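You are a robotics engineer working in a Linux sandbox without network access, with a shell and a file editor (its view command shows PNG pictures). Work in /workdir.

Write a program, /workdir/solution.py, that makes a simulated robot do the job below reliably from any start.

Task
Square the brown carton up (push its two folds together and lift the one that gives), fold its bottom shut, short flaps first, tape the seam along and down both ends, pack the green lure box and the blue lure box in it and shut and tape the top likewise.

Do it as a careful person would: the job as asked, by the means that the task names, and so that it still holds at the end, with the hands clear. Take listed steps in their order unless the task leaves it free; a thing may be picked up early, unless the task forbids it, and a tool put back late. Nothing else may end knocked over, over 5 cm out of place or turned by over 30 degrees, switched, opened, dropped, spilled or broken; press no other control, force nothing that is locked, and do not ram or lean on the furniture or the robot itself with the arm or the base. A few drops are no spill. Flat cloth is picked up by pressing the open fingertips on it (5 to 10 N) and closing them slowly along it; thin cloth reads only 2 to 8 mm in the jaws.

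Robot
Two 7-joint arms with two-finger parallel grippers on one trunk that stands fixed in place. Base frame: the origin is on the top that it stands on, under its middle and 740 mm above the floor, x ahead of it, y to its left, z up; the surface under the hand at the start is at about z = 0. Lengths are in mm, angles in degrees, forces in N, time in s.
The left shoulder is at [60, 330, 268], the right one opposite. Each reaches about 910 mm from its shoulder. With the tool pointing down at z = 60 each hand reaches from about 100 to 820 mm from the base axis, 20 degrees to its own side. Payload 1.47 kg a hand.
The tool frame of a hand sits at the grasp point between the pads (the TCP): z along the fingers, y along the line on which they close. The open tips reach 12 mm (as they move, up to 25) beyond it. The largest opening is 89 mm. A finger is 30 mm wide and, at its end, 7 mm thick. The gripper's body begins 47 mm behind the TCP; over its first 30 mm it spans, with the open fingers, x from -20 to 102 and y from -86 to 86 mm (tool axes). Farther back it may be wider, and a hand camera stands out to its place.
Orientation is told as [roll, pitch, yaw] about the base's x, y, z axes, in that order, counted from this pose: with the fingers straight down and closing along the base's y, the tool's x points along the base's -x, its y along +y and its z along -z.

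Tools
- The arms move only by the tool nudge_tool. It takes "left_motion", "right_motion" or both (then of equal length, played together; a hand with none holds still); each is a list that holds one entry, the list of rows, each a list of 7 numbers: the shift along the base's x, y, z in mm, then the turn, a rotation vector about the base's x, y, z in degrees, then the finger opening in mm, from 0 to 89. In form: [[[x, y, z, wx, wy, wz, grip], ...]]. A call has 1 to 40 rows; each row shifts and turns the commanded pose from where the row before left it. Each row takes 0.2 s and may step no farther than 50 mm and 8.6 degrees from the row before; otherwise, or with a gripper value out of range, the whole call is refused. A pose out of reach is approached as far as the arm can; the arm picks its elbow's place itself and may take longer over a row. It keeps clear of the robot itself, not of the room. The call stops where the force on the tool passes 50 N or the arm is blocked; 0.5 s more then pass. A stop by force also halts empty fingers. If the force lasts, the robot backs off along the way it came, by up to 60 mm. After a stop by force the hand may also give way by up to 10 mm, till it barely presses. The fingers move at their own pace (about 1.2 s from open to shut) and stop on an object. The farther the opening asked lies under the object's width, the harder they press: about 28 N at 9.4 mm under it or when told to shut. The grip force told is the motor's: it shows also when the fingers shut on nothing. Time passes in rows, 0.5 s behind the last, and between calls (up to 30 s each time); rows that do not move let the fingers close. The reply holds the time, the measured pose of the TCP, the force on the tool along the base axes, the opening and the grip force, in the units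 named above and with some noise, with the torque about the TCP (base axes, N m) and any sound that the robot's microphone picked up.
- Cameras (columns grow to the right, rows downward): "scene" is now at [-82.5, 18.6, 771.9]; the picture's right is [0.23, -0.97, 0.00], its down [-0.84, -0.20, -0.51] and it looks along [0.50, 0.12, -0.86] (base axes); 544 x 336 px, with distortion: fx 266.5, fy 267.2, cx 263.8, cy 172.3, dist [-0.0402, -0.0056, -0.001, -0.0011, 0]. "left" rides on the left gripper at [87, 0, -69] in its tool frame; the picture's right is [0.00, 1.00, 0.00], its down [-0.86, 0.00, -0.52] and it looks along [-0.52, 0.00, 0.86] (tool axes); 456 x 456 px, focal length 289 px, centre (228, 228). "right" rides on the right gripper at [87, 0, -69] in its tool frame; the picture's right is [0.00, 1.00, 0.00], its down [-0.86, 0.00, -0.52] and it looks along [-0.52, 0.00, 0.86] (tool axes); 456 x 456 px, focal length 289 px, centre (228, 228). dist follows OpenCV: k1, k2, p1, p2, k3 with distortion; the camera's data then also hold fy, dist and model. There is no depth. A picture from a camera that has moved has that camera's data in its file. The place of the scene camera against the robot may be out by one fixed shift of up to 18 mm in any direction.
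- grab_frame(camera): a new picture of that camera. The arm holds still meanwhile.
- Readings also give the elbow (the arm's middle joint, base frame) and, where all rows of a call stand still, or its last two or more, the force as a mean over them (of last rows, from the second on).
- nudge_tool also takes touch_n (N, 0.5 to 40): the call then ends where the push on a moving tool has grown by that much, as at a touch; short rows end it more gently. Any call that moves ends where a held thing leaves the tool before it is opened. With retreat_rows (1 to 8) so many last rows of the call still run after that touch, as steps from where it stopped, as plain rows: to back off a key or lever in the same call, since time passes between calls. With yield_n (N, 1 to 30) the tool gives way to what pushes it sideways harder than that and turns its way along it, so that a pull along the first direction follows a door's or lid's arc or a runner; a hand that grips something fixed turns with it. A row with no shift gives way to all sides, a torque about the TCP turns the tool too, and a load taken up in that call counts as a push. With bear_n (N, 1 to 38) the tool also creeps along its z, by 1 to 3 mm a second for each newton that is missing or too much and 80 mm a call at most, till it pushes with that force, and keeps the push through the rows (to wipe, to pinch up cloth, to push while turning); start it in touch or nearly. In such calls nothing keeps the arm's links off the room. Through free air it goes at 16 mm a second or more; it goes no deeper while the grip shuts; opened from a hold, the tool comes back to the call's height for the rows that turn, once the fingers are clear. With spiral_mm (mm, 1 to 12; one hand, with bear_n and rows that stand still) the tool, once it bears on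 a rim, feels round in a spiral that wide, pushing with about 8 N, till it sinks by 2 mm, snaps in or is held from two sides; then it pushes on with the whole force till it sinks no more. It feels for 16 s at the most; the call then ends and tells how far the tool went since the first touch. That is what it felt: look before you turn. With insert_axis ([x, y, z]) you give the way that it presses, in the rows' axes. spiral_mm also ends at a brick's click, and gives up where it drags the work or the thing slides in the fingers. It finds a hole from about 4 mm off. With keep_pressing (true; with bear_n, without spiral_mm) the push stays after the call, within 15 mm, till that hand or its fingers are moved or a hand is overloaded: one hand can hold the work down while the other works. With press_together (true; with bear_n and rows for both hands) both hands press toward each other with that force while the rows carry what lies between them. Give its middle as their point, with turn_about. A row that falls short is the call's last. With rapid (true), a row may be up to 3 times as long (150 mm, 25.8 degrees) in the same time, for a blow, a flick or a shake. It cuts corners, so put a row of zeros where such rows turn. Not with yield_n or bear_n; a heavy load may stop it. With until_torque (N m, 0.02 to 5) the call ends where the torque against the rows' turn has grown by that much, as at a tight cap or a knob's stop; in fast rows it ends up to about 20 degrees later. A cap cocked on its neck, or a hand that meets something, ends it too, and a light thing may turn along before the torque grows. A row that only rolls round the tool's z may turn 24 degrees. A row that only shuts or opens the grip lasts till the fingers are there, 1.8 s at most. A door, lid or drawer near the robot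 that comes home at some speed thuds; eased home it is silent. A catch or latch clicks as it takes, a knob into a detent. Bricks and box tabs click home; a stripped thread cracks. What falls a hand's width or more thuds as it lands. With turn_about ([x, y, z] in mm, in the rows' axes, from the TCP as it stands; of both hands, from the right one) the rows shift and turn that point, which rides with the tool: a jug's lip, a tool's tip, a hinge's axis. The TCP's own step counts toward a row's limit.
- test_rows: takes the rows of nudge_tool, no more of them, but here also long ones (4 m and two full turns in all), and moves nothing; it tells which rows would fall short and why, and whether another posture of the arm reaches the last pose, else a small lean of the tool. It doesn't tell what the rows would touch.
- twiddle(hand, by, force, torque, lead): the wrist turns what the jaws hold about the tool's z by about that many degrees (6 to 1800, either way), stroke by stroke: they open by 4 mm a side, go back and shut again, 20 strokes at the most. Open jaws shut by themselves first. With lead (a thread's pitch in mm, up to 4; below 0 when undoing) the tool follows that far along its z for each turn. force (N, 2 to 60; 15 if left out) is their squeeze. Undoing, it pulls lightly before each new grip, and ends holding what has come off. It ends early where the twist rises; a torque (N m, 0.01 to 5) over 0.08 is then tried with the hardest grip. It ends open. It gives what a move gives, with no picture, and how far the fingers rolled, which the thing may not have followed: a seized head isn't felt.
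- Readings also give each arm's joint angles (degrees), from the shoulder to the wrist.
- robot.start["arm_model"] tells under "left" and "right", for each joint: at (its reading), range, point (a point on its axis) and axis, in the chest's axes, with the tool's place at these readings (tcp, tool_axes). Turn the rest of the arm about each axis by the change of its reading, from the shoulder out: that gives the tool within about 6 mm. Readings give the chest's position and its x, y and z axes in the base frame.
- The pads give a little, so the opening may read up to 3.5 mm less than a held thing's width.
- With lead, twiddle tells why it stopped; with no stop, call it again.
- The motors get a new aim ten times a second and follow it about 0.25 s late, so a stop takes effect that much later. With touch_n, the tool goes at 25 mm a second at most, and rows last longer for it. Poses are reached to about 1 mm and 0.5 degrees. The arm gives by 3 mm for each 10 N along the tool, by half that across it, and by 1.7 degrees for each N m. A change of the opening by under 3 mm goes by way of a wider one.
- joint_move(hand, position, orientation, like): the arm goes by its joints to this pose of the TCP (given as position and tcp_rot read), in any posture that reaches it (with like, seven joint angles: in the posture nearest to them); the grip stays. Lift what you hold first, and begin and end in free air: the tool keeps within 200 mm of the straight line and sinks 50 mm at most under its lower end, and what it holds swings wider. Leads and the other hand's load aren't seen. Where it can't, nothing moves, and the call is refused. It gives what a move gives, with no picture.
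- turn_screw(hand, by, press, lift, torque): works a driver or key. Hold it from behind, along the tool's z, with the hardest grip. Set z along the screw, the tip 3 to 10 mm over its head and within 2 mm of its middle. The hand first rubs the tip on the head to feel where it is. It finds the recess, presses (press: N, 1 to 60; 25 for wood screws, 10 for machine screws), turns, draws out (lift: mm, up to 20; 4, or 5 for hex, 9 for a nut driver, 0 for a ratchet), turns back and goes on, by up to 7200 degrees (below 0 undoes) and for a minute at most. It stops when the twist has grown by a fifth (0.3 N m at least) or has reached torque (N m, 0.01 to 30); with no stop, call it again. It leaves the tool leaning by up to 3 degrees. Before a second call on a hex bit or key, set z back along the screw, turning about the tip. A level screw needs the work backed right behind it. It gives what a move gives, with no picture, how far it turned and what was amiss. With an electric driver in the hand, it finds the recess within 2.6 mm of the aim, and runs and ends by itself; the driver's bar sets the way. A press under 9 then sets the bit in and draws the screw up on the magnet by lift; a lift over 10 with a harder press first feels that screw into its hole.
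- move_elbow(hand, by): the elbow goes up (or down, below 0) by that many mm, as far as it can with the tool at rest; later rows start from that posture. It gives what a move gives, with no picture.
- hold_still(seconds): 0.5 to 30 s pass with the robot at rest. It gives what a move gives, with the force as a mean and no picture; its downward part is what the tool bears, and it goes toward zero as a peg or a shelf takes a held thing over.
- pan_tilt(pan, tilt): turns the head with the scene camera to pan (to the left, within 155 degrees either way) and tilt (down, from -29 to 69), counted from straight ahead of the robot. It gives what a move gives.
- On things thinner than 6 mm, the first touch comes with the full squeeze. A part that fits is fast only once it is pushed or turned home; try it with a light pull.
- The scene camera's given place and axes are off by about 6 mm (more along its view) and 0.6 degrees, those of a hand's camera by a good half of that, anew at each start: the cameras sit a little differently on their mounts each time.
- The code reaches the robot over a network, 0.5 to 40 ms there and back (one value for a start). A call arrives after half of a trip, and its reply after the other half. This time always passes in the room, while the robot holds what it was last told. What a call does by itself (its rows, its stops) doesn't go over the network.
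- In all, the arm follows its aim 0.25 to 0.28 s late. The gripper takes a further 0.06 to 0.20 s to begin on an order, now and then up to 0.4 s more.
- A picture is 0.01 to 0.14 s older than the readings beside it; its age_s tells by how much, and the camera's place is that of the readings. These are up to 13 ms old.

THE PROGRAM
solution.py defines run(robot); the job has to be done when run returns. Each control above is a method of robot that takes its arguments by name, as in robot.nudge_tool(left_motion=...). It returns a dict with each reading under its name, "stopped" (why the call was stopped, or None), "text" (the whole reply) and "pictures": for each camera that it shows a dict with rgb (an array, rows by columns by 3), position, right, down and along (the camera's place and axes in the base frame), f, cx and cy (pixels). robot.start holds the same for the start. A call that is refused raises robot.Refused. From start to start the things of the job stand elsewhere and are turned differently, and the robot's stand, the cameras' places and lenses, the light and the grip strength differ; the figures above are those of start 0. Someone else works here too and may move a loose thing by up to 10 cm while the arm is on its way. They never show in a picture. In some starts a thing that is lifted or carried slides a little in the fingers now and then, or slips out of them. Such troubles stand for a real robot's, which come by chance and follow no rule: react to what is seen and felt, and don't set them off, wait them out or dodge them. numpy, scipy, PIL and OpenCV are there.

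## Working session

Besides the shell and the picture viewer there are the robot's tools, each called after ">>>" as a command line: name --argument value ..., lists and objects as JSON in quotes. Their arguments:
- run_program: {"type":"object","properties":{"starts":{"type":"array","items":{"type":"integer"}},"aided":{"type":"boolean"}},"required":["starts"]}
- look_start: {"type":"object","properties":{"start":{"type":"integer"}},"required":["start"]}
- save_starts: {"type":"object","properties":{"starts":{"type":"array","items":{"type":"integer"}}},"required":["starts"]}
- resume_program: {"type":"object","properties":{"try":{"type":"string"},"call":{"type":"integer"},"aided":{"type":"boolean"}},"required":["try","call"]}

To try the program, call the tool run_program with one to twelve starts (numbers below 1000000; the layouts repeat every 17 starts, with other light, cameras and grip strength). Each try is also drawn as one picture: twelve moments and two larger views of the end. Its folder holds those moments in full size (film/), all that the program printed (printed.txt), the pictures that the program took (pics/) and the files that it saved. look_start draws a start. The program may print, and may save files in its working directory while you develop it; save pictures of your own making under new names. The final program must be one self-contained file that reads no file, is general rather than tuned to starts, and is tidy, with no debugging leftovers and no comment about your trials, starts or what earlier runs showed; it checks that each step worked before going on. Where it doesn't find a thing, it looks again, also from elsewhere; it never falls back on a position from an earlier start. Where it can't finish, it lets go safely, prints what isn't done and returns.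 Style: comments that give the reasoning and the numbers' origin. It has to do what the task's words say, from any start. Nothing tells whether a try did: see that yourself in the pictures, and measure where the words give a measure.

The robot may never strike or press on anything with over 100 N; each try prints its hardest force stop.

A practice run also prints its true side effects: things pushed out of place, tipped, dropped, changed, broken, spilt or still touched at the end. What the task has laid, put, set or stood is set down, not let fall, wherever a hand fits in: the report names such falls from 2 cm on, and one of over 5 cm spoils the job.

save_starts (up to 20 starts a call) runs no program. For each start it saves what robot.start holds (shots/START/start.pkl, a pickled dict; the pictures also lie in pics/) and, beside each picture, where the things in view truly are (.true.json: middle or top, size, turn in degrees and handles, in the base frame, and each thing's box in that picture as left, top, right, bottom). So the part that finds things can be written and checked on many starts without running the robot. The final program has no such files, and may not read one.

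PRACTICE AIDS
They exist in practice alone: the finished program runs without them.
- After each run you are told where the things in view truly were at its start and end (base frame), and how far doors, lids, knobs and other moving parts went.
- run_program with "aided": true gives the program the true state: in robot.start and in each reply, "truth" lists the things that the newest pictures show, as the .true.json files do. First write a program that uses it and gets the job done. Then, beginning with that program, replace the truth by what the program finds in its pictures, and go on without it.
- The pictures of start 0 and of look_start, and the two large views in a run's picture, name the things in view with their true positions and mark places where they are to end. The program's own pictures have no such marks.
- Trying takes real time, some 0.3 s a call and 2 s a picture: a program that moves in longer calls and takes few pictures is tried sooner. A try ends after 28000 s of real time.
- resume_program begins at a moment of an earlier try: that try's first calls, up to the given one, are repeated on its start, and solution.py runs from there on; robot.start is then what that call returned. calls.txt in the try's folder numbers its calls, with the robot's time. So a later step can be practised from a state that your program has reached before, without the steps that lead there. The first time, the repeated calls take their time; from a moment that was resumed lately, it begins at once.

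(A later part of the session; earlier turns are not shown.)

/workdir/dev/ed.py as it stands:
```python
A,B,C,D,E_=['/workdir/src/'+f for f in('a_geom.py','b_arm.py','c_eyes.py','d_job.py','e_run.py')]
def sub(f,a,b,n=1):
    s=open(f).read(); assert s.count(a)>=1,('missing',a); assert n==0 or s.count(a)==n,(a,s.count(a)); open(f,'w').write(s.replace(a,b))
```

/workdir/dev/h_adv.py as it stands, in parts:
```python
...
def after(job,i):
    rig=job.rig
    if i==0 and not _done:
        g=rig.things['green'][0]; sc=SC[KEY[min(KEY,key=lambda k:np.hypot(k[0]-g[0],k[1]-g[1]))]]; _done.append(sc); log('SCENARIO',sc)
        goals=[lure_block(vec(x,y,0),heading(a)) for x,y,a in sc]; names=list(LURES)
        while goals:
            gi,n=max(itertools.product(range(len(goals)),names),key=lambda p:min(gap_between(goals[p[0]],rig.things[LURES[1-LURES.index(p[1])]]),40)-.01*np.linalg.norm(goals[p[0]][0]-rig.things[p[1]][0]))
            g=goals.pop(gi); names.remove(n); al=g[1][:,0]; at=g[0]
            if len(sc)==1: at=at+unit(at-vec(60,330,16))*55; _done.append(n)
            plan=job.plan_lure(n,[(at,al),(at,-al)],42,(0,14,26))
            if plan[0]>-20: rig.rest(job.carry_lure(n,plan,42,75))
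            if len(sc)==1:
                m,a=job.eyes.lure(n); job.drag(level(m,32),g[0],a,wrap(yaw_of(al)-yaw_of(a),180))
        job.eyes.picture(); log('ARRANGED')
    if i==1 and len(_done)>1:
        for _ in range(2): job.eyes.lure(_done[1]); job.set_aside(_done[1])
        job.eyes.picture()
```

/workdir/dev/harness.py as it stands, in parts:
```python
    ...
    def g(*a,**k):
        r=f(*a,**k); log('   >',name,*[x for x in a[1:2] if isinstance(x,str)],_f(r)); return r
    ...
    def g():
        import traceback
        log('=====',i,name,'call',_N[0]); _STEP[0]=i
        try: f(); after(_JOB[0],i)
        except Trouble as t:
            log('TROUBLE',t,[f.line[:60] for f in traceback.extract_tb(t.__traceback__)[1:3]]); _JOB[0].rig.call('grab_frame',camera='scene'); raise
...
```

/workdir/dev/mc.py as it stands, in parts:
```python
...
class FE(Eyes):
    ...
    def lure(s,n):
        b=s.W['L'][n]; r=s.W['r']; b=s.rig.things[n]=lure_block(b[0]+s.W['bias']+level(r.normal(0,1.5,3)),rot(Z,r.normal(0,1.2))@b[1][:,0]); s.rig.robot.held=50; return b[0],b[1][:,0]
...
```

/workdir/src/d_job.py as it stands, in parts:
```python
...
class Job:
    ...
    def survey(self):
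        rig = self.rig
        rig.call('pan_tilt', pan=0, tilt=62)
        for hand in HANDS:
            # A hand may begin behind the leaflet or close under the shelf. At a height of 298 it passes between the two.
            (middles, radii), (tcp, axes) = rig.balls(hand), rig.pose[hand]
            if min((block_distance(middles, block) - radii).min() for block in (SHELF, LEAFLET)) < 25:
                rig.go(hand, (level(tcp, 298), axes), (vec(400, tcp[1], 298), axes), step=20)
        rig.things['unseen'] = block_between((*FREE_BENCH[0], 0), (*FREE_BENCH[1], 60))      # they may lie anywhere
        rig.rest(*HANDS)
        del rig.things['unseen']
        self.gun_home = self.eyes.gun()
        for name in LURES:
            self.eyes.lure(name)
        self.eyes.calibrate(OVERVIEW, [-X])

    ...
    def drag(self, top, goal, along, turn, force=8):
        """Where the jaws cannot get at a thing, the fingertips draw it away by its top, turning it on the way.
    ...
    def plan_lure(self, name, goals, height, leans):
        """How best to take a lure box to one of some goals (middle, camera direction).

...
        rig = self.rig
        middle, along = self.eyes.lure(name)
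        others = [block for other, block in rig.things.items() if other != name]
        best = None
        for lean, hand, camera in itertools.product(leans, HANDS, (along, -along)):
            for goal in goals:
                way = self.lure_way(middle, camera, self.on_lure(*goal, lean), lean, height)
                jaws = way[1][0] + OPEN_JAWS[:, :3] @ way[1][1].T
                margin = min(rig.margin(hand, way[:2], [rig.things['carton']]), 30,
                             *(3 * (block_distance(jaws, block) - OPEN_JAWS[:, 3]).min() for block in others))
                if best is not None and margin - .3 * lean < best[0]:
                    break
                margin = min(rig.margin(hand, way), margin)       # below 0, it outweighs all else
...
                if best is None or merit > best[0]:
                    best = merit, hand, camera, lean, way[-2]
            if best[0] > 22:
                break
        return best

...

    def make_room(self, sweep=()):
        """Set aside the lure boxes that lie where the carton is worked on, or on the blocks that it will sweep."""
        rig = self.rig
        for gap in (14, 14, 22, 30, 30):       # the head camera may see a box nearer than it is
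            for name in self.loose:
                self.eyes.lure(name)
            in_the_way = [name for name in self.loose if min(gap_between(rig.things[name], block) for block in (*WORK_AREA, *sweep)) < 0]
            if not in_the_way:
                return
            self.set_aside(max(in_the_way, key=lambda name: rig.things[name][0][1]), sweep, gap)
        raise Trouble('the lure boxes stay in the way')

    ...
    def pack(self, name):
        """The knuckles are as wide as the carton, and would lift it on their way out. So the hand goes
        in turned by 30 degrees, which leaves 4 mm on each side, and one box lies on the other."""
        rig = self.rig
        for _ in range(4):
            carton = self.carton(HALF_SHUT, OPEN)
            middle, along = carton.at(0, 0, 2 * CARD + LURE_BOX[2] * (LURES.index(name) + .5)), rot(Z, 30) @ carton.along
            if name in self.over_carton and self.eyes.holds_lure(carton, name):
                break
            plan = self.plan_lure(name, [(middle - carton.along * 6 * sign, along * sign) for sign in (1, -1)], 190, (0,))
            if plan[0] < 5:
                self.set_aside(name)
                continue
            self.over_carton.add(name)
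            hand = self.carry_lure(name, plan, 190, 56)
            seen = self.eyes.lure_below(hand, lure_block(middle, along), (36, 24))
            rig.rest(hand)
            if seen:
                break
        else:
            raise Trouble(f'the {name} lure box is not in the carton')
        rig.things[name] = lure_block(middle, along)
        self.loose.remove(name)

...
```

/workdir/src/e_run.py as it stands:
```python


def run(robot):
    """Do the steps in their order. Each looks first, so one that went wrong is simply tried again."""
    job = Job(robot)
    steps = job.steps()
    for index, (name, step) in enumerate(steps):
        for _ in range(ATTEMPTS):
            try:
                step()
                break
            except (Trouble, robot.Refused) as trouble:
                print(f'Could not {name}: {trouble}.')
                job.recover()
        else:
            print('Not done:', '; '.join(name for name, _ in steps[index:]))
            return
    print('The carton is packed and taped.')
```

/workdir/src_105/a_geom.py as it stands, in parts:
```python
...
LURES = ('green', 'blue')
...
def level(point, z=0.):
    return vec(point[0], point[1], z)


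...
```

```bash
cd /workdir/dev; ./mcs /workdir/v/mc4.txt; tail -3 /workdir/v/mc4.txt | cut -c1-200; pkill -f mc.py; PYTHONPATH=. python3 - <<'E'
from ed import *
sub(D,'''            for name in self.loose:
                self.eyes.lure(name)
            in_the_way''','''            self.see_lures()
            in_the_way''')
sub(D,'''    def make_room(self''','''    def see_lures(self):
        for name in self.loose:
            self.eyes.lure(name)

    def make_room(self''')
sub(D,'''        for name in LURES:
            self.eyes.lure(name)
        self.eyes.calibrate''','''        self.see_lures()
        self.eyes.calibrate''')
sub(D,'''                break
            plan = self.plan_lure(name, [(middle''','''                break
            self.see_lures()
            plan = self.plan_lure(name, [(middle''')
sub(D,'''        middle, along = self.eyes.lure(name)
        others = [block for other, block in rig.things''','''        middle, along = rig.things[name][0], rig.things[name][1][:, 0]
        others = [block for other, block in rig.things''')
sub(E_,"except (Trouble, robot.Refused) as trouble:","except (Trouble, robot.Refused, ValueError, cv2.error) as trouble:      # a strange picture may break a fit")
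E
grep -n "things\[" /workdir/src/d_job.py | grep -v "\] =" | cut -c1-160
sed -i "s/            if plan\[0\]>-20: rig.rest(job.carry_lure(n,plan,42,75))/            if plan[0]>-20: rig.rest(job.carry_lure(n,plan,42,75)); job.see_lures()/; s/for _ in range(2): job.eyes.lure(_done\[1\])/for _ in range(3): job.see_lures()/" h_adv.py
python3 - <<'E'
s=open('h_adv.py').read()
s=s.replace("job.drag(level(m,32),g[0],a,","job.drag(level(m,32),g[0]+(g[0]-m)*.3,a,")
open('h_adv.py','w').write(s)
E
./b 0 1 0 h_spy.py h_adv.py; sed -n '/#33 /,/ARRANGED/p' /workdir/runs/107_start31/log.txt | cut -c1-150
```

```text
22 /workdir/v/mc4.txt
0
ok   1173 carton [ 153. -148.] y95 green [264. 272.] y128 blue [170. 165.] y7 gun [ 203. -477.] y15 dy50 5s :: | carry-gL slide | carry-gL | carry-bR |
ok   1174 carton [ 252. -225.] y103 green [226. 135.] y135 blue [207. 327.] y80 gun [ 293. -504.] y6 dy0 7s :: | carry-gL slide | carry-gL | carry-bL26 carry-bL |
ok   1175 carton [ 205. -231.] y99 green [149. 134.] y167 blue [236. 230.] y148 gun [ 199. -562.] y3 dy-50 6s :: | carry-bL14 carry-gL slide | carry-gL | carry-bL |
100:        del rig.things['unseen']
133:                   [self.rig.things['carton']], force)
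156:        middle, along = rig.things[name][0], rig.things[name][1][:, 0]
163:                margin = min(rig.margin(hand, way[:2], [rig.things['carton']]), 30,
180:        rig.travel(hand, self.lure_way(rig.things[name][0], camera, end, lean, height))
181:        seen = self.eyes.lure_below(hand, rig.things[name], (80, 40))
206:        raised, (middle, axes, _) = shifted(rig.pose[hand], Z * 50), rig.things[name]
240:        del rig.things[name]
263:            return (np.linalg.norm(place[0] - things[name][0]) + 60 * (1 - abs(place[1][:, 0] @ things[name][1][:, 0]))
268:                    if gap_between(place, beside) > room and steps_between(place, things[name], 8, 10) > 1]
270:        found = moves(name, things[other])
273:                      for first, _, place in moves(other, things[name])]
284:        middle, along = self.rig.things[name][0], self.rig.things[name][1][:, 0]
304:            in_the_way = [name for name in self.loose if min(gap_between(rig.things[name], block) for block in (*WORK_AREA, *sweep)) < 0]
307:            self.set_aside(max(in_the_way, key=lambda name: rig.things[name][0][1]), sweep, gap)
600:            rig.margin(RIGHT, way_for(*place, turn), [rig.things['carton']]), 30) - abs(turn) / 30)
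697:        del rig.things['gun']
745:        del rig.things['gun']
ok
#33 63s joint R [364 -90 321] F[ 0.4 -0.4 -0.4] w88.6 q[ 43 -21  -9 124   8  73  35]   
#34 65s joint R [ 345 -478  345] F[ 0.3 -0.5 -0.2] w88.6 q[ 14 -37 -29 125 -16  87  -8]   
#35 68s joint R [ 333 -124  278] F[ 0.4  0.1 -1.1] w88.6 q[ 43 -17 -20 127  19  83  55]   
#36 70s joint R [119 196 159] F[ 0.3 -0.5  0.3] w88.6 q[ 78  11  -1 118  26  45  96]   
#37 71s nudge R [118 195  59] F[ 0.  -0.2 -0.3] w88.6   
#38 73s nudge R [118 195  49] F[-0.7  0.1  1.3] w88.6 {'touch_n': 3} STOP row 5 (right hand): the force on the tool changed by as much as  
#39 74s nudge R [109 213  48] F[ 0.6 -1.2  5.6] w89.2 {'bear_n': 8}  
#40 75s nudge R [106 212 164] F[-0.4 -0.4  0.4] w88.9   
#41 77s joint R [468 -95 339] F[ 1.2 -0.9  0.1] w88.9 q[ 41 -20 -11 128   0  46  51]   
#42 79s joint R [ 344 -479  344] F[-0.9 -0.8  0.2] w88.9 q[ 14 -38 -30 126 -17  86  -7]   
   > drag None
#43 79s pic scene blue@[291,314,16]y-31t0 brown@[128,-127,2]y-103t0 green@[116,196,16]y50t0 redt@[199,-486,29]y-13t0
ARRANGED
```

>>> run_program --starts '[2,6,7,33,26,31]' --aided true

```text
start 2: the program ran to its end; ended at 124 s after 84 calls; force stops 0; side effects: none; picture: runs/108_start2/film.png
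truly, at the start (base frame, mm): green lure box middle [273.0, 93.0, 16.0], turned -157.0 degrees; brown carton inside top [87.0, -77.0, 79.0], turned -90.0 degrees; blue lure box middle [276.0, 251.0, 16.0], turned -31.0 degrees; red sock middle [437.0, 363.0, 22.0]; yellow wiping cloth middle [581.0, 176.0, 22.0]; blue wiping cloth middle [624.0, 318.0, 21.0]; washing basket middle [622.0, 264.0, 25.0], turned -90.0 degrees; carton leaflet middle [620.0, -151.0, 133.0], turned -90.0 degrees; brown carton left top flap middle [202.0, -42.0, 8.0], turned to 0.0 degrees (shut 90.0, open 0.0); brown carton front top flap middle [206.0, -77.0, 2.0], turned to 0.0 degrees (shut 90.0, open 0.0); brown carton back top flap middle [206.0, -227.0, 11.0], turned to 0.0 degrees (shut 90.0, open 0.0); brown carton left wall middle [124.0, -42.0, 8.0], turned to 2.0 degrees (shut 90.0, open 0.0); brown carton back wall middle [124.0, -227.0, 11.0], turned to 178.0 degrees (shut 90.0, open 0.0)
truly, at the end (base frame, mm): green lure box middle [152.0, 266.0, 16.0], turned 61.0 degrees; brown carton inside top [270.0, -2.0, 79.0], turned -92.0 degrees; blue lure box middle [67.0, 150.0, 16.0], turned -29.0 degrees; red sock middle [437.0, 363.0, 22.0]; red tape gun middle [175.0, -491.0, 29.0], turned 10.0 degrees; red sock middle [420.0, -670.0, 24.0]; teal t-shirt middle [626.0, -580.0, 39.0]; shirt basket middle [622.0, -576.0, 35.0], turned -90.0 degrees; brown carton right top flap middle [376.0, -192.0, 4.0], turned to -0.0 degrees (shut 90.0, open 0.0); brown carton right wall middle [299.0, -188.0, 4.0], turned to 2.0 degrees (shut 90.0, open 0.0)
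truly, parts that move: brown carton left top flap turns from 90 (shut) to 0 (open) degrees: 0 at the start, 0 to 0.4 on the way, 0.4 at the end; brown carton front top flap turns from 90 (shut) to 0 (open) degrees: 0 at the start, 0 to 0 on the way, 0 at the end; brown carton back top flap turns from 90 (shut) to 0 (open) degrees: 0 at the start, 0 to 0 on the way, 0 at the end; brown carton left wall turns from 90 (shut) to 0 (open) degrees: 2 at the start, 2 to 2 on the way, 2 at the end; brown carton back wall turns from 90 (shut) to 0 (open) degrees: 178 at the start, 178 to 178 on the way, 178 at the end; brown carton right top flap turns from 90 (shut) to 0 (open) degrees: -0 at the start, -0 to -0 on the way, -0 at the end; brown carton left bottom flap turns from 90 (shut) to 0 (open) degrees: 0 at the start, 0 to 0 on the way, 0 at the end; brown carton front bottom flap turns from 90 (shut) to 0 (open) degrees: 0 at the start, 0 to 0 on the way, 0 at the end
The carton is packed and taped.

start 6: the program ran to its end; ended at 113 s after 84 calls; force stops 0; side effects: none; picture: runs/108_start6/film.png
truly, at the start (base frame, mm): green lure box middle [229.0, 78.0, 16.0], turned -177.0 degrees; brown carton inside top [194.0, -87.0, 79.0], turned -88.0 degrees; blue lure box middle [218.0, 293.0, 16.0], turned -147.0 degrees; red sock middle [437.0, 363.0, 22.0]; carton leaflet middle [576.0, -156.0, 133.0], turned -81.0 degrees; yellow wiping cloth middle [581.0, 176.0, 22.0]; blue wiping cloth middle [623.0, 319.0, 21.0]; washing basket middle [622.0, 264.0, 25.0], turned -90.0 degrees; brown carton back top flap middle [318.0, -232.0, 11.0], turned to 0.0 degrees (shut 90.0, open 0.0); brown carton front top flap middle [312.0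, -82.0, 2.0], turned to 0.0 degrees (shut 90.0, open 0.0); brown carton left top flap middle [307.0, -47.0, 8.0], turned to 0.0 degrees (shut 90.0, open 0.0); brown carton back wall middle [237.0, -235.0, 11.0], turned to 178.0 degrees (shut 90.0, open 0.0); brown carton left wall middle [229.0, -51.0, 8.0], turned to 2.0 degrees (shut 90.0, open 0.0); brown carton left bottom flap middle [152.0, -54.0, 8.0], turned to 0.0 degrees (shut 90.0, open 0.0); brown carton back bottom flap middle [156.0, -239.0, 11.0], turned to 0.0 degrees (shut 90.0, open 0.0); brown carton front bottom flap middle [149.0, -89.0, 2.0], turned to 0.0 degrees (shut 90.0, open 0.0)
truly, at the end (base frame, mm): green lure box middle [73.0, 118.0, 16.0], turned 149.0 degrees; brown carton inside top [278.0, -9.0, 79.0], turned -90.0 degrees; blue lure box middle [177.0, 228.0, 16.0], turned -141.0 degrees; red tape gun middle [184.0, -488.0, 29.0], turned -12.0 degrees; red sock middle [437.0, 363.0, 22.0]; red sock middle [421.0, -670.0, 24.0]; teal t-shirt middle [626.0, -579.0, 39.0]; shirt basket middle [622.0, -576.0, 35.0], turned -90.0 degrees; brown carton right wall middle [314.0, -195.0, 4.0], turned to 2.0 degrees (shut 90.0, open 0.0); brown carton right top flap middle [391.0, -195.0, 4.0], turned to -0.0 degrees (shut 90.0, open 0.0)
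truly, parts that move: brown carton back top flap turns from 90 (shut) to 0 (open) degrees: 0 at the start, 0 to 0 on the way, 0 at the end; brown carton front top flap turns from 90 (shut) to 0 (open) degrees: 0 at the start, 0 to 0 on the way, -0 at the end; brown carton left top flap turns from 90 (shut) to 0 (open) degrees: 0 at the start, 0 to 0.4 on the way, 0.4 at the end; brown carton back wall turns from 90 (shut) to 0 (open) degrees: 178 at the start, 178 to 178 on the way, 178 at the end; brown carton left wall turns from 90 (shut) to 0 (open) degrees: 2 at the start, 2 to 2 on the way, 2 at the end; brown carton left bottom flap turns from 90 (shut) to 0 (open) degrees: 0 at the start, 0 to 0 on the way, 0 at the end; brown carton back bottom flap turns from 90 (shut) to 0 (open) degrees: 0 at the start, 0 to 0 on the way, 0 at the end; brown carton front bottom flap turns from 90 (shut) to 0 (open) degrees: 0 at the start, 0 to 0 on the way, 0 at the end
The carton is packed and taped.

start 7: the program ran to its end; ended at 142 s after 102 calls; force stops 0; side effects: none; picture: runs/108_start7/film.png
truly, at the start (base frame, mm): green lure box middle [192.0, 120.0, 16.0], turned 162.0 degrees; brown carton inside top [113.0, -149.0, 79.0], turned -72.0 degrees; blue lure box middle [249.0, 267.0, 16.0], turned 92.0 degrees; carton leaflet middle [596.0, -173.0, 133.0], turned -96.0 degrees; brown carton back top flap middle [272.0, -254.0, 11.0], turned to 0.0 degrees (shut 90.0, open 0.0); yellow wiping cloth middle [581.0, 176.0, 22.0]; brown carton back wall middle [195.0, -280.0, 11.0], turned to 178.0 degrees (shut 90.0, open 0.0); brown carton front top flap middle [225.0, -112.0, 2.0], turned to 0.0 degrees (shut 90.0,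 open 0.0); brown carton left top flap middle [210.0, -80.0, 8.0], turned to 0.0 degrees (shut 90.0, open 0.0); red sock middle [437.0, 363.0, 22.0]; red tape gun middle [275.0, -505.0, 29.0], turned 17.0 degrees; washing basket middle [622.0, 264.0, 25.0], turned -90.0 degrees; brown carton back bottom flap middle [118.0, -305.0, 11.0], turned to 0.0 degrees (shut 90.0, open 0.0); brown carton left wall middle [137.0, -104.0, 8.0], turned to 2.0 degrees (shut 90.0, open 0.0); blue wiping cloth middle [623.0, 319.0, 21.0]
truly, at the end (base frame, mm): green lure box middle [170.0, 220.0, 16.0], turned 99.0 degrees; brown carton inside top [280.0, -5.0, 79.0], turned -89.0 degrees; blue lure box middle [86.0, 139.0, 16.0], turned 90.0 degrees; red tape gun middle [275.0, -505.0, 29.0], turned 17.0 degrees; red sock middle [437.0, 363.0, 22.0]; red sock middle [421.0, -670.0, 24.0]; teal t-shirt middle [626.0, -579.0, 39.0]; shirt basket middle [622.0, -576.0, 35.0], turned -90.0 degrees; brown carton right wall middle [320.0, -190.0, 4.0], turned to 2.0 degrees (shut 90.0, open 0.0); brown carton right top flap middle [398.0, -188.0, 4.0], turned to -0.0 degrees (shut 90.0, open 0.0)
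truly, parts that move: brown carton back top flap turns from 90 (shut) to 0 (open) degrees: 0 at the start, 0 to 0 on the way, 0 at the end; brown carton back wall turns from 90 (shut) to 0 (open) degrees: 178 at the start, 178 to 178 on the way, 178 at the end; brown carton front top flap turns from 90 (shut) to 0 (open) degrees: 0 at the start, 0 to 0 on the way, 0 at the end; brown carton left top flap turns from 90 (shut) to 0 (open) degrees: 0 at the start, 0 to 0.4 on the way, 0.3 at the end; brown carton back bottom flap turns from 90 (shut) to 0 (open) degrees: 0 at the start, 0 to 0 on the way, 0 at the end; brown carton left wall turns from 90 (shut) to 0 (open) degrees: 2 at the start, 2 to 2 on the way, 2 at the end; brown carton right top flap turns from 90 (shut) to 0 (open) degrees: -0 at the start, -0 to -0 on the way, -0 at the end; brown carton right wall turns from 90 (shut) to 0 (open) degrees: 2 at the start, 2 to 2 on the way, 2 at the end
The carton is packed and taped.

start 33: the program ran to its end; ended at 148 s after 105 calls; force stops 0; side effects: none; picture: runs/108_start33/film.png
truly, at the start (base frame, mm): green lure box middle [129.0, 113.0, 16.0], turned -36.0 degrees; brown carton inside top [117.0, -91.0, 79.0], turned -107.0 degrees; blue lure box middle [299.0, 316.0, 16.0], turned -98.0 degrees; carton leaflet middle [556.0, -166.0, 133.0], turned -92.0 degrees; red sock middle [437.0, 363.0, 22.0]; brown carton left top flap middle [237.0, -92.0, 8.0], turned to 0.0 degrees (shut 90.0, open 0.0); brown carton front top flap middle [230.0, -126.0, 2.0], turned to 0.0 degrees (shut 90.0, open 0.0); yellow wiping cloth middle [581.0, 176.0, 22.0]; brown carton left wall middle [163.0, -69.0, 8.0], turned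 to 2.0 degrees (shut 90.0, open 0.0); blue wiping cloth middle [624.0, 318.0, 21.0]; washing basket middle [622.0, 264.0, 25.0], turned -90.0 degrees; brown carton back top flap middle [186.0, -270.0, 11.0], turned to 0.0 degrees (shut 90.0, open 0.0); brown carton left bottom flap middle [89.0, -46.0, 8.0], turned to 0.0 degrees (shut 90.0, open 0.0)
truly, at the end (base frame, mm): green lure box middle [121.0, 127.0, 16.0], turned 35.0 degrees; brown carton inside top [289.0, -14.0, 79.0], turned -94.0 degrees; blue lure box middle [268.0, 315.0, 16.0], turned 180.0 degrees; red tape gun middle [187.0, -505.0, 29.0], turned 12.0 degrees; red sock middle [437.0, 363.0, 22.0]; red sock middle [420.0, -670.0, 24.0]; teal t-shirt middle [626.0, -580.0, 39.0]; brown carton right top flap middle [389.0, -208.0, 4.0], turned to -0.0 degrees (shut 90.0, open 0.0); brown carton right wall middle [312.0, -202.0, 4.0], turned to 2.0 degrees (shut 90.0, open 0.0); shirt basket middle [622.0, -576.0, 35.0], turned -90.0 degrees
truly, parts that move: brown carton left top flap turns from 90 (shut) to 0 (open) degrees: 0 at the start, 0 to 0.4 on the way, 0.3 at the end; brown carton front top flap turns from 90 (shut) to 0 (open) degrees: 0 at the start, 0 to 0 on the way, 0 at the end; brown carton left wall turns from 90 (shut) to 0 (open) degrees: 2 at the start, 2 to 2 on the way, 2 at the end; brown carton back top flap turns from 90 (shut) to 0 (open) degrees: 0 at the start, 0 to 0 on the way, 0 at the end; brown carton left bottom flap turns from 90 (shut) to 0 (open) degrees: 0 at the start, 0 to 0.4 on the way, 0.4 at the end; brown carton right top flap turns from 90 (shut) to 0 (open) degrees: -0 at the start, -0 to -0 on the way, -0 at the end; brown carton front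 bottom flap turns from 90 (shut) to 0 (open) degrees: 0 at the start, 0 to 0.1 on the way, 0 at the end; brown carton back wall turns from 90 (shut) to 0 (open) degrees: 178 at the start, 178 to 178 on the way, 178 at the end
The carton is packed and taped.

start 26: the program ran to its end; ended at 190 s after 137 calls; force stops 0; side effects: none; picture: runs/108_start26/film.png
truly, at the start (base frame, mm): green lure box middle [262.0, 151.0, 16.0], turned 1.0 degrees; brown carton inside top [112.0, -154.0, 79.0], turned -100.0 degrees; blue lure box middle [255.0, 330.0, 16.0], turned -124.0 degrees; carton leaflet middle [574.0, -167.0, 133.0], turned -93.0 degrees; red sock middle [437.0, 363.0, 22.0]; yellow wiping cloth middle [581.0, 176.0, 22.0]; brown carton left top flap middle [231.0, -140.0, 8.0], turned to 0.0 degrees (shut 90.0, open 0.0); brown carton front top flap middle [228.0, -175.0, 2.0], turned to 0.0 degrees (shut 90.0, open 0.0); washing basket middle [622.0, 264.0, 25.0], turned -90.0 degrees; blue wiping cloth middle [623.0, 319.0, 21.0]; brown carton left wall middle [154.0, -126.0, 8.0], turned to 2.0 degrees (shut 90.0, open 0.0); brown carton back top flap middle [202.0, -323.0, 11.0], turned to 0.0 degrees (shut 90.0, open 0.0); brown carton left bottom flap middle [78.0, -112.0, 8.0], turned to 0.0 degrees (shut 90.0, open 0.0); brown carton back wall middle [122.0, -308.0, 11.0], turned to 178.0 degrees (shut 90.0, open 0.0); brown carton front bottom flap middle [68.0, -146.0, 2.0], turned to 0.0 degrees (shut 90.0, open 0.0)
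truly, at the end (base frame, mm): green lure box middle [116.0, 121.0, 16.0], turned 61.0 degrees; brown carton inside top [280.0, -17.0, 79.0], turned -91.0 degrees; blue lure box middle [266.0, 315.0, 16.0], turned -149.0 degrees; red tape gun middle [195.0, -517.0, 29.0], turned -6.0 degrees; red sock middle [437.0, 363.0, 22.0]; red sock middle [421.0, -670.0, 24.0]; teal t-shirt middle [626.0, -579.0, 39.0]; brown carton right wall middle [313.0, -203.0, 4.0], turned to 2.0 degrees (shut 90.0, open 0.0); brown carton right top flap middle [391.0, -204.0, 4.0], turned to -0.0 degrees (shut 90.0, open 0.0); shirt basket middle [622.0, -576.0, 35.0], turned -90.0 degrees
truly, parts that move: brown carton left top flap turns from 90 (shut) to 0 (open) degrees: 0 at the start, 0 to 0.4 on the way, 0.4 at the end; brown carton front top flap turns from 90 (shut) to 0 (open) degrees: 0 at the start, 0 to 0 on the way, 0 at the end; brown carton left wall turns from 90 (shut) to 0 (open) degrees: 2 at the start, 2 to 2 on the way, 2 at the end; brown carton back top flap turns from 90 (shut) to 0 (open) degrees: 0 at the start, 0 to 0 on the way, 0 at the end; brown carton left bottom flap turns from 90 (shut) to 0 (open) degrees: 0 at the start, 0 to 0 on the way, 0 at the end; brown carton back wall turns from 90 (shut) to 0 (open) degrees: 178 at the start, 178 to 178 on the way, 178 at the end; brown carton front bottom flap turns from 90 (shut) to 0 (open) degrees: 0 at the start, 0 to 0 on the way, 0 at the end; brown carton back bottom flap turns from 90 (shut) to 0 (open) degrees: 0 at the start, 0 to 0 on the way, 0 at the end
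Could not look over the bench: the blue lure box is not where it was.
Could not slide the carton into place and set the head camera: stopped in row 8 (right hand): the held thing left the tool; the commanded pose is now the measured one.
The carton is packed and taped.

start 31: the program ran to its end; ended at 211 s after 150 calls; force stops 0; side effects: none; picture: runs/108_start31/film.png
truly, at the start (base frame, mm): green lure box middle [220.0, 101.0, 16.0], turned -159.0 degrees; brown carton inside top [92.0, -118.0, 79.0], turned -103.0 degrees; blue lure box middle [291.0, 314.0, 16.0], turned -31.0 degrees; carton leaflet middle [589.0, -160.0, 133.0], turned -94.0 degrees; yellow wiping cloth middle [581.0, 176.0, 22.0]; red sock middle [437.0, 363.0, 22.0]; washing basket middle [622.0, 264.0, 25.0], turned -90.0 degrees; blue wiping cloth middle [624.0, 318.0, 21.0]; brown carton left top flap middle [211.0, -110.0, 8.0], turned to 0.0 degrees (shut 90.0, open 0.0); brown carton front top flap middle [207.0, -145.0, 2.0], turned to 0.0 degrees (shut 90.0, open 0.0); brown carton left wall middle [136.0, -92.0, 8.0], turned to 2.0 degrees (shut 90.0, open 0.0); brown carton back top flap middle [174.0, -291.0, 11.0], turned to 0.0 degrees (shut 90.0, open 0.0)
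truly, at the end (base frame, mm): green lure box middle [118.0, 123.0, 16.0], turned 60.0 degrees; brown carton inside top [283.0, -12.0, 79.0], turned -92.0 degrees; blue lure box middle [259.0, 331.0, 16.0], turned -1.0 degrees; red tape gun middle [199.0, -486.0, 29.0], turned -13.0 degrees; red sock middle [437.0, 363.0, 22.0]; red sock middle [420.0, -670.0, 24.0]; teal t-shirt middle [626.0, -580.0, 39.0]; brown carton right top flap middle [390.0, -202.0, 4.0], turned to -0.0 degrees (shut 90.0, open 0.0); shirt basket middle [622.0, -576.0, 35.0], turned -90.0 degrees; brown carton right wall middle [313.0, -199.0, 4.0], turned to 2.0 degrees (shut 90.0, open 0.0)
truly, parts that move: brown carton left top flap turns from 90 (shut) to 0 (open) degrees: 0 at the start, 0 to 0.4 on the way, 0.3 at the end; brown carton front top flap turns from 90 (shut) to 0 (open) degrees: 0 at the start, 0 to 0 on the way, 0 at the end; brown carton left wall turns from 90 (shut) to 0 (open) degrees: 2 at the start, 2 to 2 on the way, 2 at the end; brown carton back top flap turns from 90 (shut) to 0 (open) degrees: 0 at the start, 0 to 0 on the way, 0 at the end; brown carton right top flap turns from 90 (shut) to 0 (open) degrees: -0 at the start, -0 to -0 on the way, -0 at the end; brown carton left bottom flap turns from 90 (shut) to 0 (open) degrees: 0 at the start, 0 to 0.4 on the way, 0.4 at the end; brown carton front bottom flap turns from 90 (shut) to 0 (open) degrees: 0 at the start, 0 to 0.1 on the way, 0 at the end; brown carton back wall turns from 90 (shut) to 0 (open) degrees: 178 at the start, 178 to 178 on the way, 178 at the end
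The carton is packed and taped.
```

```bash
cd /workdir/dev; nohup python3 mc.py 1170 1900 > /workdir/v/mc4.txt 2>&1 & cd /workdir/runs; ../dev/sm; for s in 2 6 7 33 26 31; do echo == $s; grep -B1 ARRANGED 108_start$s/log.txt | head -1; sed -n '/ARRANGED/,$p' 108_start$s/log.txt | grep -E 'SCEN|plan_lure|TROUBLE|end call|bear'  | cut -c1-100; done
```

```text
108_start2: 
108_start6: 
108_start7: 
108_start26: 
    [0 #15] the blue lure box is not where it was ['if plan[0]>-20: rig.rest(job.c
    [1 #41] stopped in row 8 (right hand): the held thing left the tool; the comma
108_start31: 
108_start33: 
== 2
#44 68s pic scene blue@[304,252,16]y9t0 brown@[124,-77,2]y-90t0 green@[152,266,16]y61t0 redt@[175,-491,29]y10t0
   > plan_lure blue (16.18 left y-173.0 14 ([ 96.7 134.6  37.4] ..))
#67 106s nudge L [368   7  23] F[-3.   0.4  8.9] w89.2 {'bear_n': 8}  
===== end call 80
== 6
#43 61s pic scene blue@[177,228,16]y-141t0 brown@[231,-86,2]y-88t0 bw:178.0 green@[322,168,16]y174t0 redt@[184,-488,29]y-12t0
   > plan_lure green (25.08 left y174.0 14 ([ 96.7 104.6  37.4] ..))
#66 96s nudge L [352  24  22] F[-2.2 -2.5  7. ] w89.4 {'bear_n': 8}  
===== end call 80
== 7
#47 68s pic scene blue@[289,261,16]y37t0 brown@[148,-137,2]y-72t0 bw:178.0 green@[170,220,16]y99t0 redt@[275,-505,29]y17t0
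   > plan_lure blue (18.99 right y-142.0 0 ([ 85. 135.  36.] ..))
#73 109s nudge L [368   8  23] F[-0.9 -1.4  6.4] w89.4 {'bear_n': 8}  
#83 123s nudge L [307  31  22] F[-3.4 -1.2  7.9] w89.2 {'bear_n': 8}  
===== end call 97
== 33
#43 64s pic scene blue@[311,176,16]y111t0 brown@[152,-102,2]y-107t0 green@[141,224,16]y43t0 redt@[187,-505,29]y12t0
   > plan_lure green (-53.77 left y-135.0 26 ([149.5 163.6  38.6] ..))
#50 76s nudge L [ 96 142  49] F[-0.8  4.1 20.5] w90.1 {'bear_n': 8}  
   > plan_lure blue (23.85 left y115.0 14 ([295.8 315.   37.4] ..))
#75 118s nudge L [356  20  22] F[-3.  -0.8  9. ] w89.2 {'bear_n': 8}  
#85 131s nudge L [303  32  22] F[-0.5 -0.9  5.2] w89.2 {'bear_n': 8}  
===== end call 99
== 26
== 31
#40 70s pic scene blue@[291,314,16]y-31t0 brown@[128,-127,2]y-103t0 green@[112,201,16]y52t0 redt@[199,-486,29]y-13t0
   > plan_lure blue (18.79 left y-32.0 0 ([265. 330.  36.] ..))
#64 102s nudge L [357  20  22] F[-2.8 -2.3  6. ] w89.1 {'bear_n': 8}  
#74 116s nudge L [303  31  22] F[-2.4 -1.8  6.6] w89.3 {'bear_n': 8}  
   > plan_lure green (18.11 right y54.0 14 ([99.6 93.3 37.4] ..))
   > plan_lure green (25.13 right y-120.0 0 ([115. 120.  36.] ..))
   > plan_lure green (17.47 left y-89.0 0 ([115. 120.  36.] ..))
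===== end call 140
```

```bash
cd /workdir/dev; ./mcs /workdir/v/mc4.txt | tail -30; pgrep -fa mc.py | head
```

```text
36 /workdir/v/mc4.txt
0
```

```bash
cd /workdir; wc -l src/*.py; diff <(cat src/a_geom.py src/b_arm.py src/c_eyes.py src/d_job.py src/e_run.py) final_105.py | wc -l; ls runs | tail -5
```

```text
   241 src/a_geom.py
   325 src/b_arm.py
   567 src/c_eyes.py
  1018 src/d_job.py
    18 src/e_run.py
  2169 total
207
108_start26
108_start31
108_start33
108_start6
108_start7
```

```bash
pkill -f mc.py; cd /workdir; cat src/a_geom.py src/b_arm.py src/c_eyes.py src/d_job.py src/e_run.py > solution.py; python3 -m py_compile solution.py && echo ok; python3 -m pyflakes solution.py 2>&1 | head; grep -nE "open\(|pickle|imwrite|truth|\.save\(" solution.py; rm -rf src_109; cp -r src src_109; cp solution.py final_109.py; diff final_105.py solution.py
```

```text
ok
python3.13: No module named pyflakes
397a398
>         self.chance = np.random.RandomState(1)                      # for the search of free ways
532,533c533
<         chance = np.random.RandomState(1)
<         for refusals in range(8):
---
>         for failures in range(10):      # after each, the search spreads wider
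536,537c536,538
<             pick = (3 * np.minimum(rooms, 25) + .5 * np.minimum(margins, 50) - .06 * np.abs(ends - start).sum(axis=1)).argmax()
<             end, room = ends[pick], -999 if refusals % 2 else rooms[pick]
---
>             pick = (3 * np.minimum(rooms, 25) + .5 * np.minimum(margins, 50) - .06 * np.abs(ends - start).sum(axis=1)
>                     + self.chance.uniform(0, 40 * failures, len(ends))).argmax()
>             end, room = ends[pick], -999 if failures % 2 else rooms[pick]
541,542c542,543
<                 between = (start + end) / 2
<                 vias = between + chance.uniform(-1, 1, (150, 7)) * vec(35, 30, 30, 30, 30, 30, 40) * (1 + refusals / 6)
---
>                 between = start + (end - start) * (.5 + self.chance.uniform(-.05, .05, (150, 1)) * failures)
>                 vias = between + self.chance.uniform(-1, 1, (150, 7)) * vec(35, 30, 30, 30, 30, 30, 40) * (1 + failures / 8)
1147a1149,1153
> # Where a lure box may wait. To take it up again the right hand needs it 160 from the left arm's axis,
> # and the left hand, which alone reaches past y = 300, needs 205.
> PARKING = [lure_block(vec(x, y, 0), heading(yaw)) for x in range(70, 311, 15) for y in range(60, 361, 15)
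>            for yaw in range(0, 180, 30) if np.hypot(x - 60, y - 330) >= (205 if y > 300 else 160)]
> JAW_ROOM = 30.      # what an open jaw needs beside a box
1198,1205c1204
<         for _ in range(3):
<             try:
<                 return self.let_go()
<             except (Trouble, self.rig.robot.Refused) as trouble:
<                 print(f'Could not get the hands clear: {trouble}.')
< 
<     def give_up(self):
<         """What could not be taken back is set down where it is."""
---
>         """What cannot be taken back at three goes is set down where it is."""
1211,1213c1210,1216
<         if self.put_back:
<             self.put_back = set_down
<             self.recover()
---
>         for failures in range(5):
>             if failures == 3 and self.put_back:
>                 self.put_back = set_down
>             try:
>                 return self.let_go()
>             except (Trouble, self.rig.robot.Refused) as trouble:
>                 print(f'Could not get the hands clear: {trouble}.')
1232,1233c1235
<         for name in LURES:
<             self.eyes.lure(name)
---
>         self.see_lures()
1238c1240
<         (hand, lean, poses) the most upright one is taken that leaves the arm enough room."""
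---
>         (hand, cost, poses) the cheapest is taken; each mm that the arm's room lacks of 20 adds 1."""
1240c1242
<         for hand, _, poses in sorted(options, key=lambda option: abs(option[1]) / 10 - min(rig.margin(
---
>         for hand, _, poses in sorted(options, key=lambda option: option[1] - min(rig.margin(
1257,1260c1259,1266
<         """Where the jaws cannot get at a thing, the fingertips draw it away by its top, turning it on the way."""
<         self.slide([(hand, lean, [on_tips(top + level(goal - top) * t, upright(rot(Z, turn * t + side) @ unit(along), lean), 89)
<                                   for t in np.linspace(0, 1, 6)])
<                     for hand in HANDS for side in (90, -90) for lean in (5, 20, 35, -20, -35)], [self.rig.things['carton']], force)
---
>         """Where the jaws cannot get at a thing, the fingertips draw it away by its top, turning it on the way.
>         A hand that has no room for the whole way goes a part of it."""
>         def at(t, side, lean):
>             return on_tips(top + level(goal - top) * t, upright(rot(Z, turn * t + side) @ unit(along), lean), 89)
> 
>         self.slide([(hand, abs(lean) / 10 + 25 * (1 - part), [at(t, side, lean) for t in np.linspace(0, part, 6)])
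>                     for part in (1, .4) for hand in HANDS for side in (90, -90) for lean in (5, 20, 35, -20, -35)],
>                    [self.rig.things['carton']], force)
1275c1281,1282
<         return [shifted(grasp, (Z + away) * 120), grasp, shifted(grasp, (Z + away) * height), shifted(end, Z * height), end]
---
>         return [shifted(grasp, (Z + away) * 120), grasp, shifted(grasp, (Z + away) * height), shifted(end, Z * height), end,
>                 shifted(end, Z * max(height, 110))]
1280c1287
<         Tells the merit, the hand, the camera's direction on taking it, the lean and the last pose."""
---
>         Tells the merit, the hand, the camera's direction on taking it, the lean and the pose at the goal."""
1282c1289
<         middle, along = self.eyes.lure(name)
---
>         middle, along = rig.things[name][0], rig.things[name][1][:, 0]
1293c1300,1301
<                 merit = min(rig.margin(hand, way), margin) - .3 * lean - .03 * np.linalg.norm(turn_between(way[0][1], way[-1][1]))
---
>                 margin = min(rig.margin(hand, way), margin)       # below 0, it outweighs all else
>                 merit = min(margin, 10 * margin) - .3 * lean - .03 * np.linalg.norm(turn_between(way[0][1], way[-1][1]))
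1295c1303
<                     best = merit, hand, camera, lean, way[-1]
---
>                     best = merit, hand, camera, lean, way[-2]
1343c1351
<         _, grasp, lifted, above, end = self.grasp_lure(name, plan, height)
---
>         _, grasp, lifted, above, end, _ = self.grasp_lure(name, plan, height)
1374,1384c1382,1396
<     def neighbours(self, name):
<         """What a lure box must be laid clear of."""
<         return [block for other, block in self.rig.things.items() if other != name] + [LEFT_FOOT] + SOCKS + ROOM[-3:]
< 
<     def parking_place(self, name, sweep, gap):
<         """The nearest place on the left where a lure box is out of the carton's way by some gap."""
<         here, others = self.rig.things[name], self.neighbours(name)
<         places = [lure_block(vec(x, y, 0), heading(yaw))
<                   for x in range(70, 311, 15) for y in range(60, 361, 15) for yaw in (0, 30, 60, 90, 120, 150)]
<         # Within 215 of the left arm's foot a box is hard to take up again.
<         places.sort(key=lambda place: np.linalg.norm(place[0] - here[0]) + 60 * (1 - abs(place[1][:, 0] @ here[1][:, 0]))
---
>     def neighbours(self, *names):
>         """What some lure boxes must be laid clear of."""
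>         return [block for other, block in self.rig.things.items() if other not in names] + [LEFT_FOOT] + SOCKS + ROOM[-3:]
> 
>     def parking_moves(self, name, sweep, gap):
>         """Moves (name, block) that get a lure box out of the carton's way by some gap, the easiest first.
>         Where the other box takes up the room, that is the one to move."""
>         things, other = self.rig.things, LURES[1 - LURES.index(name)]
>         places = [place for place in PARKING if all(gap_between(place, block) > gap for block in (*WORK_AREA, *sweep))
>                   and gap_between(place, BEYOND_BENCH) > 10
>                   and all(gap_between(place, block) > JAW_ROOM for block in self.neighbours(*LURES))]
> 
>         def effort(name, place):
>             """The way it goes, and more within 215 of the left arm's axis, where the hands have little room."""
>             return (np.linalg.norm(place[0] - things[name][0]) + 60 * (1 - abs(place[1][:, 0] @ things[name][1][:, 0]))
1386,1390c1398,1409
<         for place in places:
<             if (rim(place)[:, 1].max() < 385 and all(gap_between(place, block) > gap for block in (*WORK_AREA, *sweep))
<                     and all(gap_between(place, block) > 28 for block in others)):
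<                 return place[0], place[1][:, 0]
<         raise Trouble(f'there is no room to set the {name} lure box aside')
---
> 
>         def moves(name, beside, room=JAW_ROOM):
>             return [(effort(name, place), name, place) for place in places
>                     if gap_between(place, beside) > room and steps_between(place, things[name], 8, 10) > 1]
> 
>         found = moves(name, things[other])
>         if min((move[0] for move in found), default=999) > 300:       # what a second move counts as
>             found += [(300 + first + min((move[0] for move in moves(name, place, JAW_ROOM + 8)), default=999), other, place)
>                       for first, _, place in moves(other, things[name])]
>         if not found:
>             raise Trouble(f'there is no room to set the {name} lure box aside')
>         return [move[1:] for move in sorted(found, key=lambda move: move[0])]
1393,1399c1412,1430
<         goal, along = self.parking_place(name, sweep, gap)
<         plan = self.plan_lure(name, [(goal, along), (goal, -along)], 42, (0, 14, 26))
<         if plan[0] > -5:
<             self.rig.rest(self.carry_lure(name, plan, 42, 75))
<         else:
<             middle, axes, _ = self.rig.things[name]
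<             self.drag(level(middle, LURE_BOX[2]), goal, axes[:, 0], wrap(yaw_of(along) - yaw_of(axes[:, 0]), 180))
---
>         moves = self.parking_moves(name, sweep, gap)
>         name, (goal, axes, _) = moves[0]
>         plan = self.plan_lure(name, [(goal, axes[:, 0]), (goal, -axes[:, 0])], 42, (0, 14, 26))
>         if plan[0] > -8:
>             return self.rig.rest(self.carry_lure(name, plan, 42, 75))
>         middle, along = self.rig.things[name][0], self.rig.things[name][1][:, 0]
>         others = [block for other, block in self.rig.things.items() if other != name]
> 
>         def bumps(goal, turn):
>             return sum(gap_between(lure_block(middle + (goal - middle) * t, rot(Z, turn * t) @ along), block) < 0
>                        for t in np.linspace(0, 1, 7) for block in others)
> 
>         goal, turn = min(((place[0], wrap(yaw_of(place[1][:, 0]) - yaw_of(along), 180)) for moved, place in moves if moved == name),
>                          key=lambda way: bumps(*way))
>         self.drag(level(middle, LURE_BOX[2]), goal, along, turn)
> 
>     def see_lures(self):
>         for name in self.loose:
>             self.eyes.lure(name)
1405,1406c1436
<             for name in self.loose:
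<                 self.eyes.lure(name)
---
>             self.see_lures()
1442,1443c1472,1476
<             self.slide([(LEFT, lean, [
<                 on_tips(place - direction * DRAG_AT + Z * 13, upright(rot(Z, twist * step / 10) @ across * sign, lean * sign), 89)
---
>             # Close to the right arm's foot they may have to take it farther out.
>             out = unit(WORK_PLACE - fold + across * FLAT / 2)
>             self.slide([(LEFT, lean / 10 + farther / 6, [
>                 on_tips(place - direction * DRAG_AT + rot(Z, turn * step / 10) @ out * farther + Z * 13,
>                         upright(rot(Z, twist * step / 10) @ across * sign, lean * sign), 89)
1445c1478
<                 for sign in (-1, 1) for lean in (0, 15, 30)])
---
>                 for farther in (0, 60) for sign in (-1, 1) for lean in (0, 15, 30)])
2090c2123
<         for _ in range(3):
---
>         for _ in range(4):
2094a2128
>             self.see_lures()
2129c2163
<             except (Trouble, robot.Refused) as trouble:
---
>             except (Trouble, robot.Refused, ValueError, cv2.error) as trouble:      # a strange picture may break a fit
2133d2166
<             job.give_up()
```

```bash
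cd /workdir; pgrep -fa mc.py; cmp solution.py final_109.py && echo same; ls runs | tail -3
```

```text
same
108_start33
108_start6
108_start7
```

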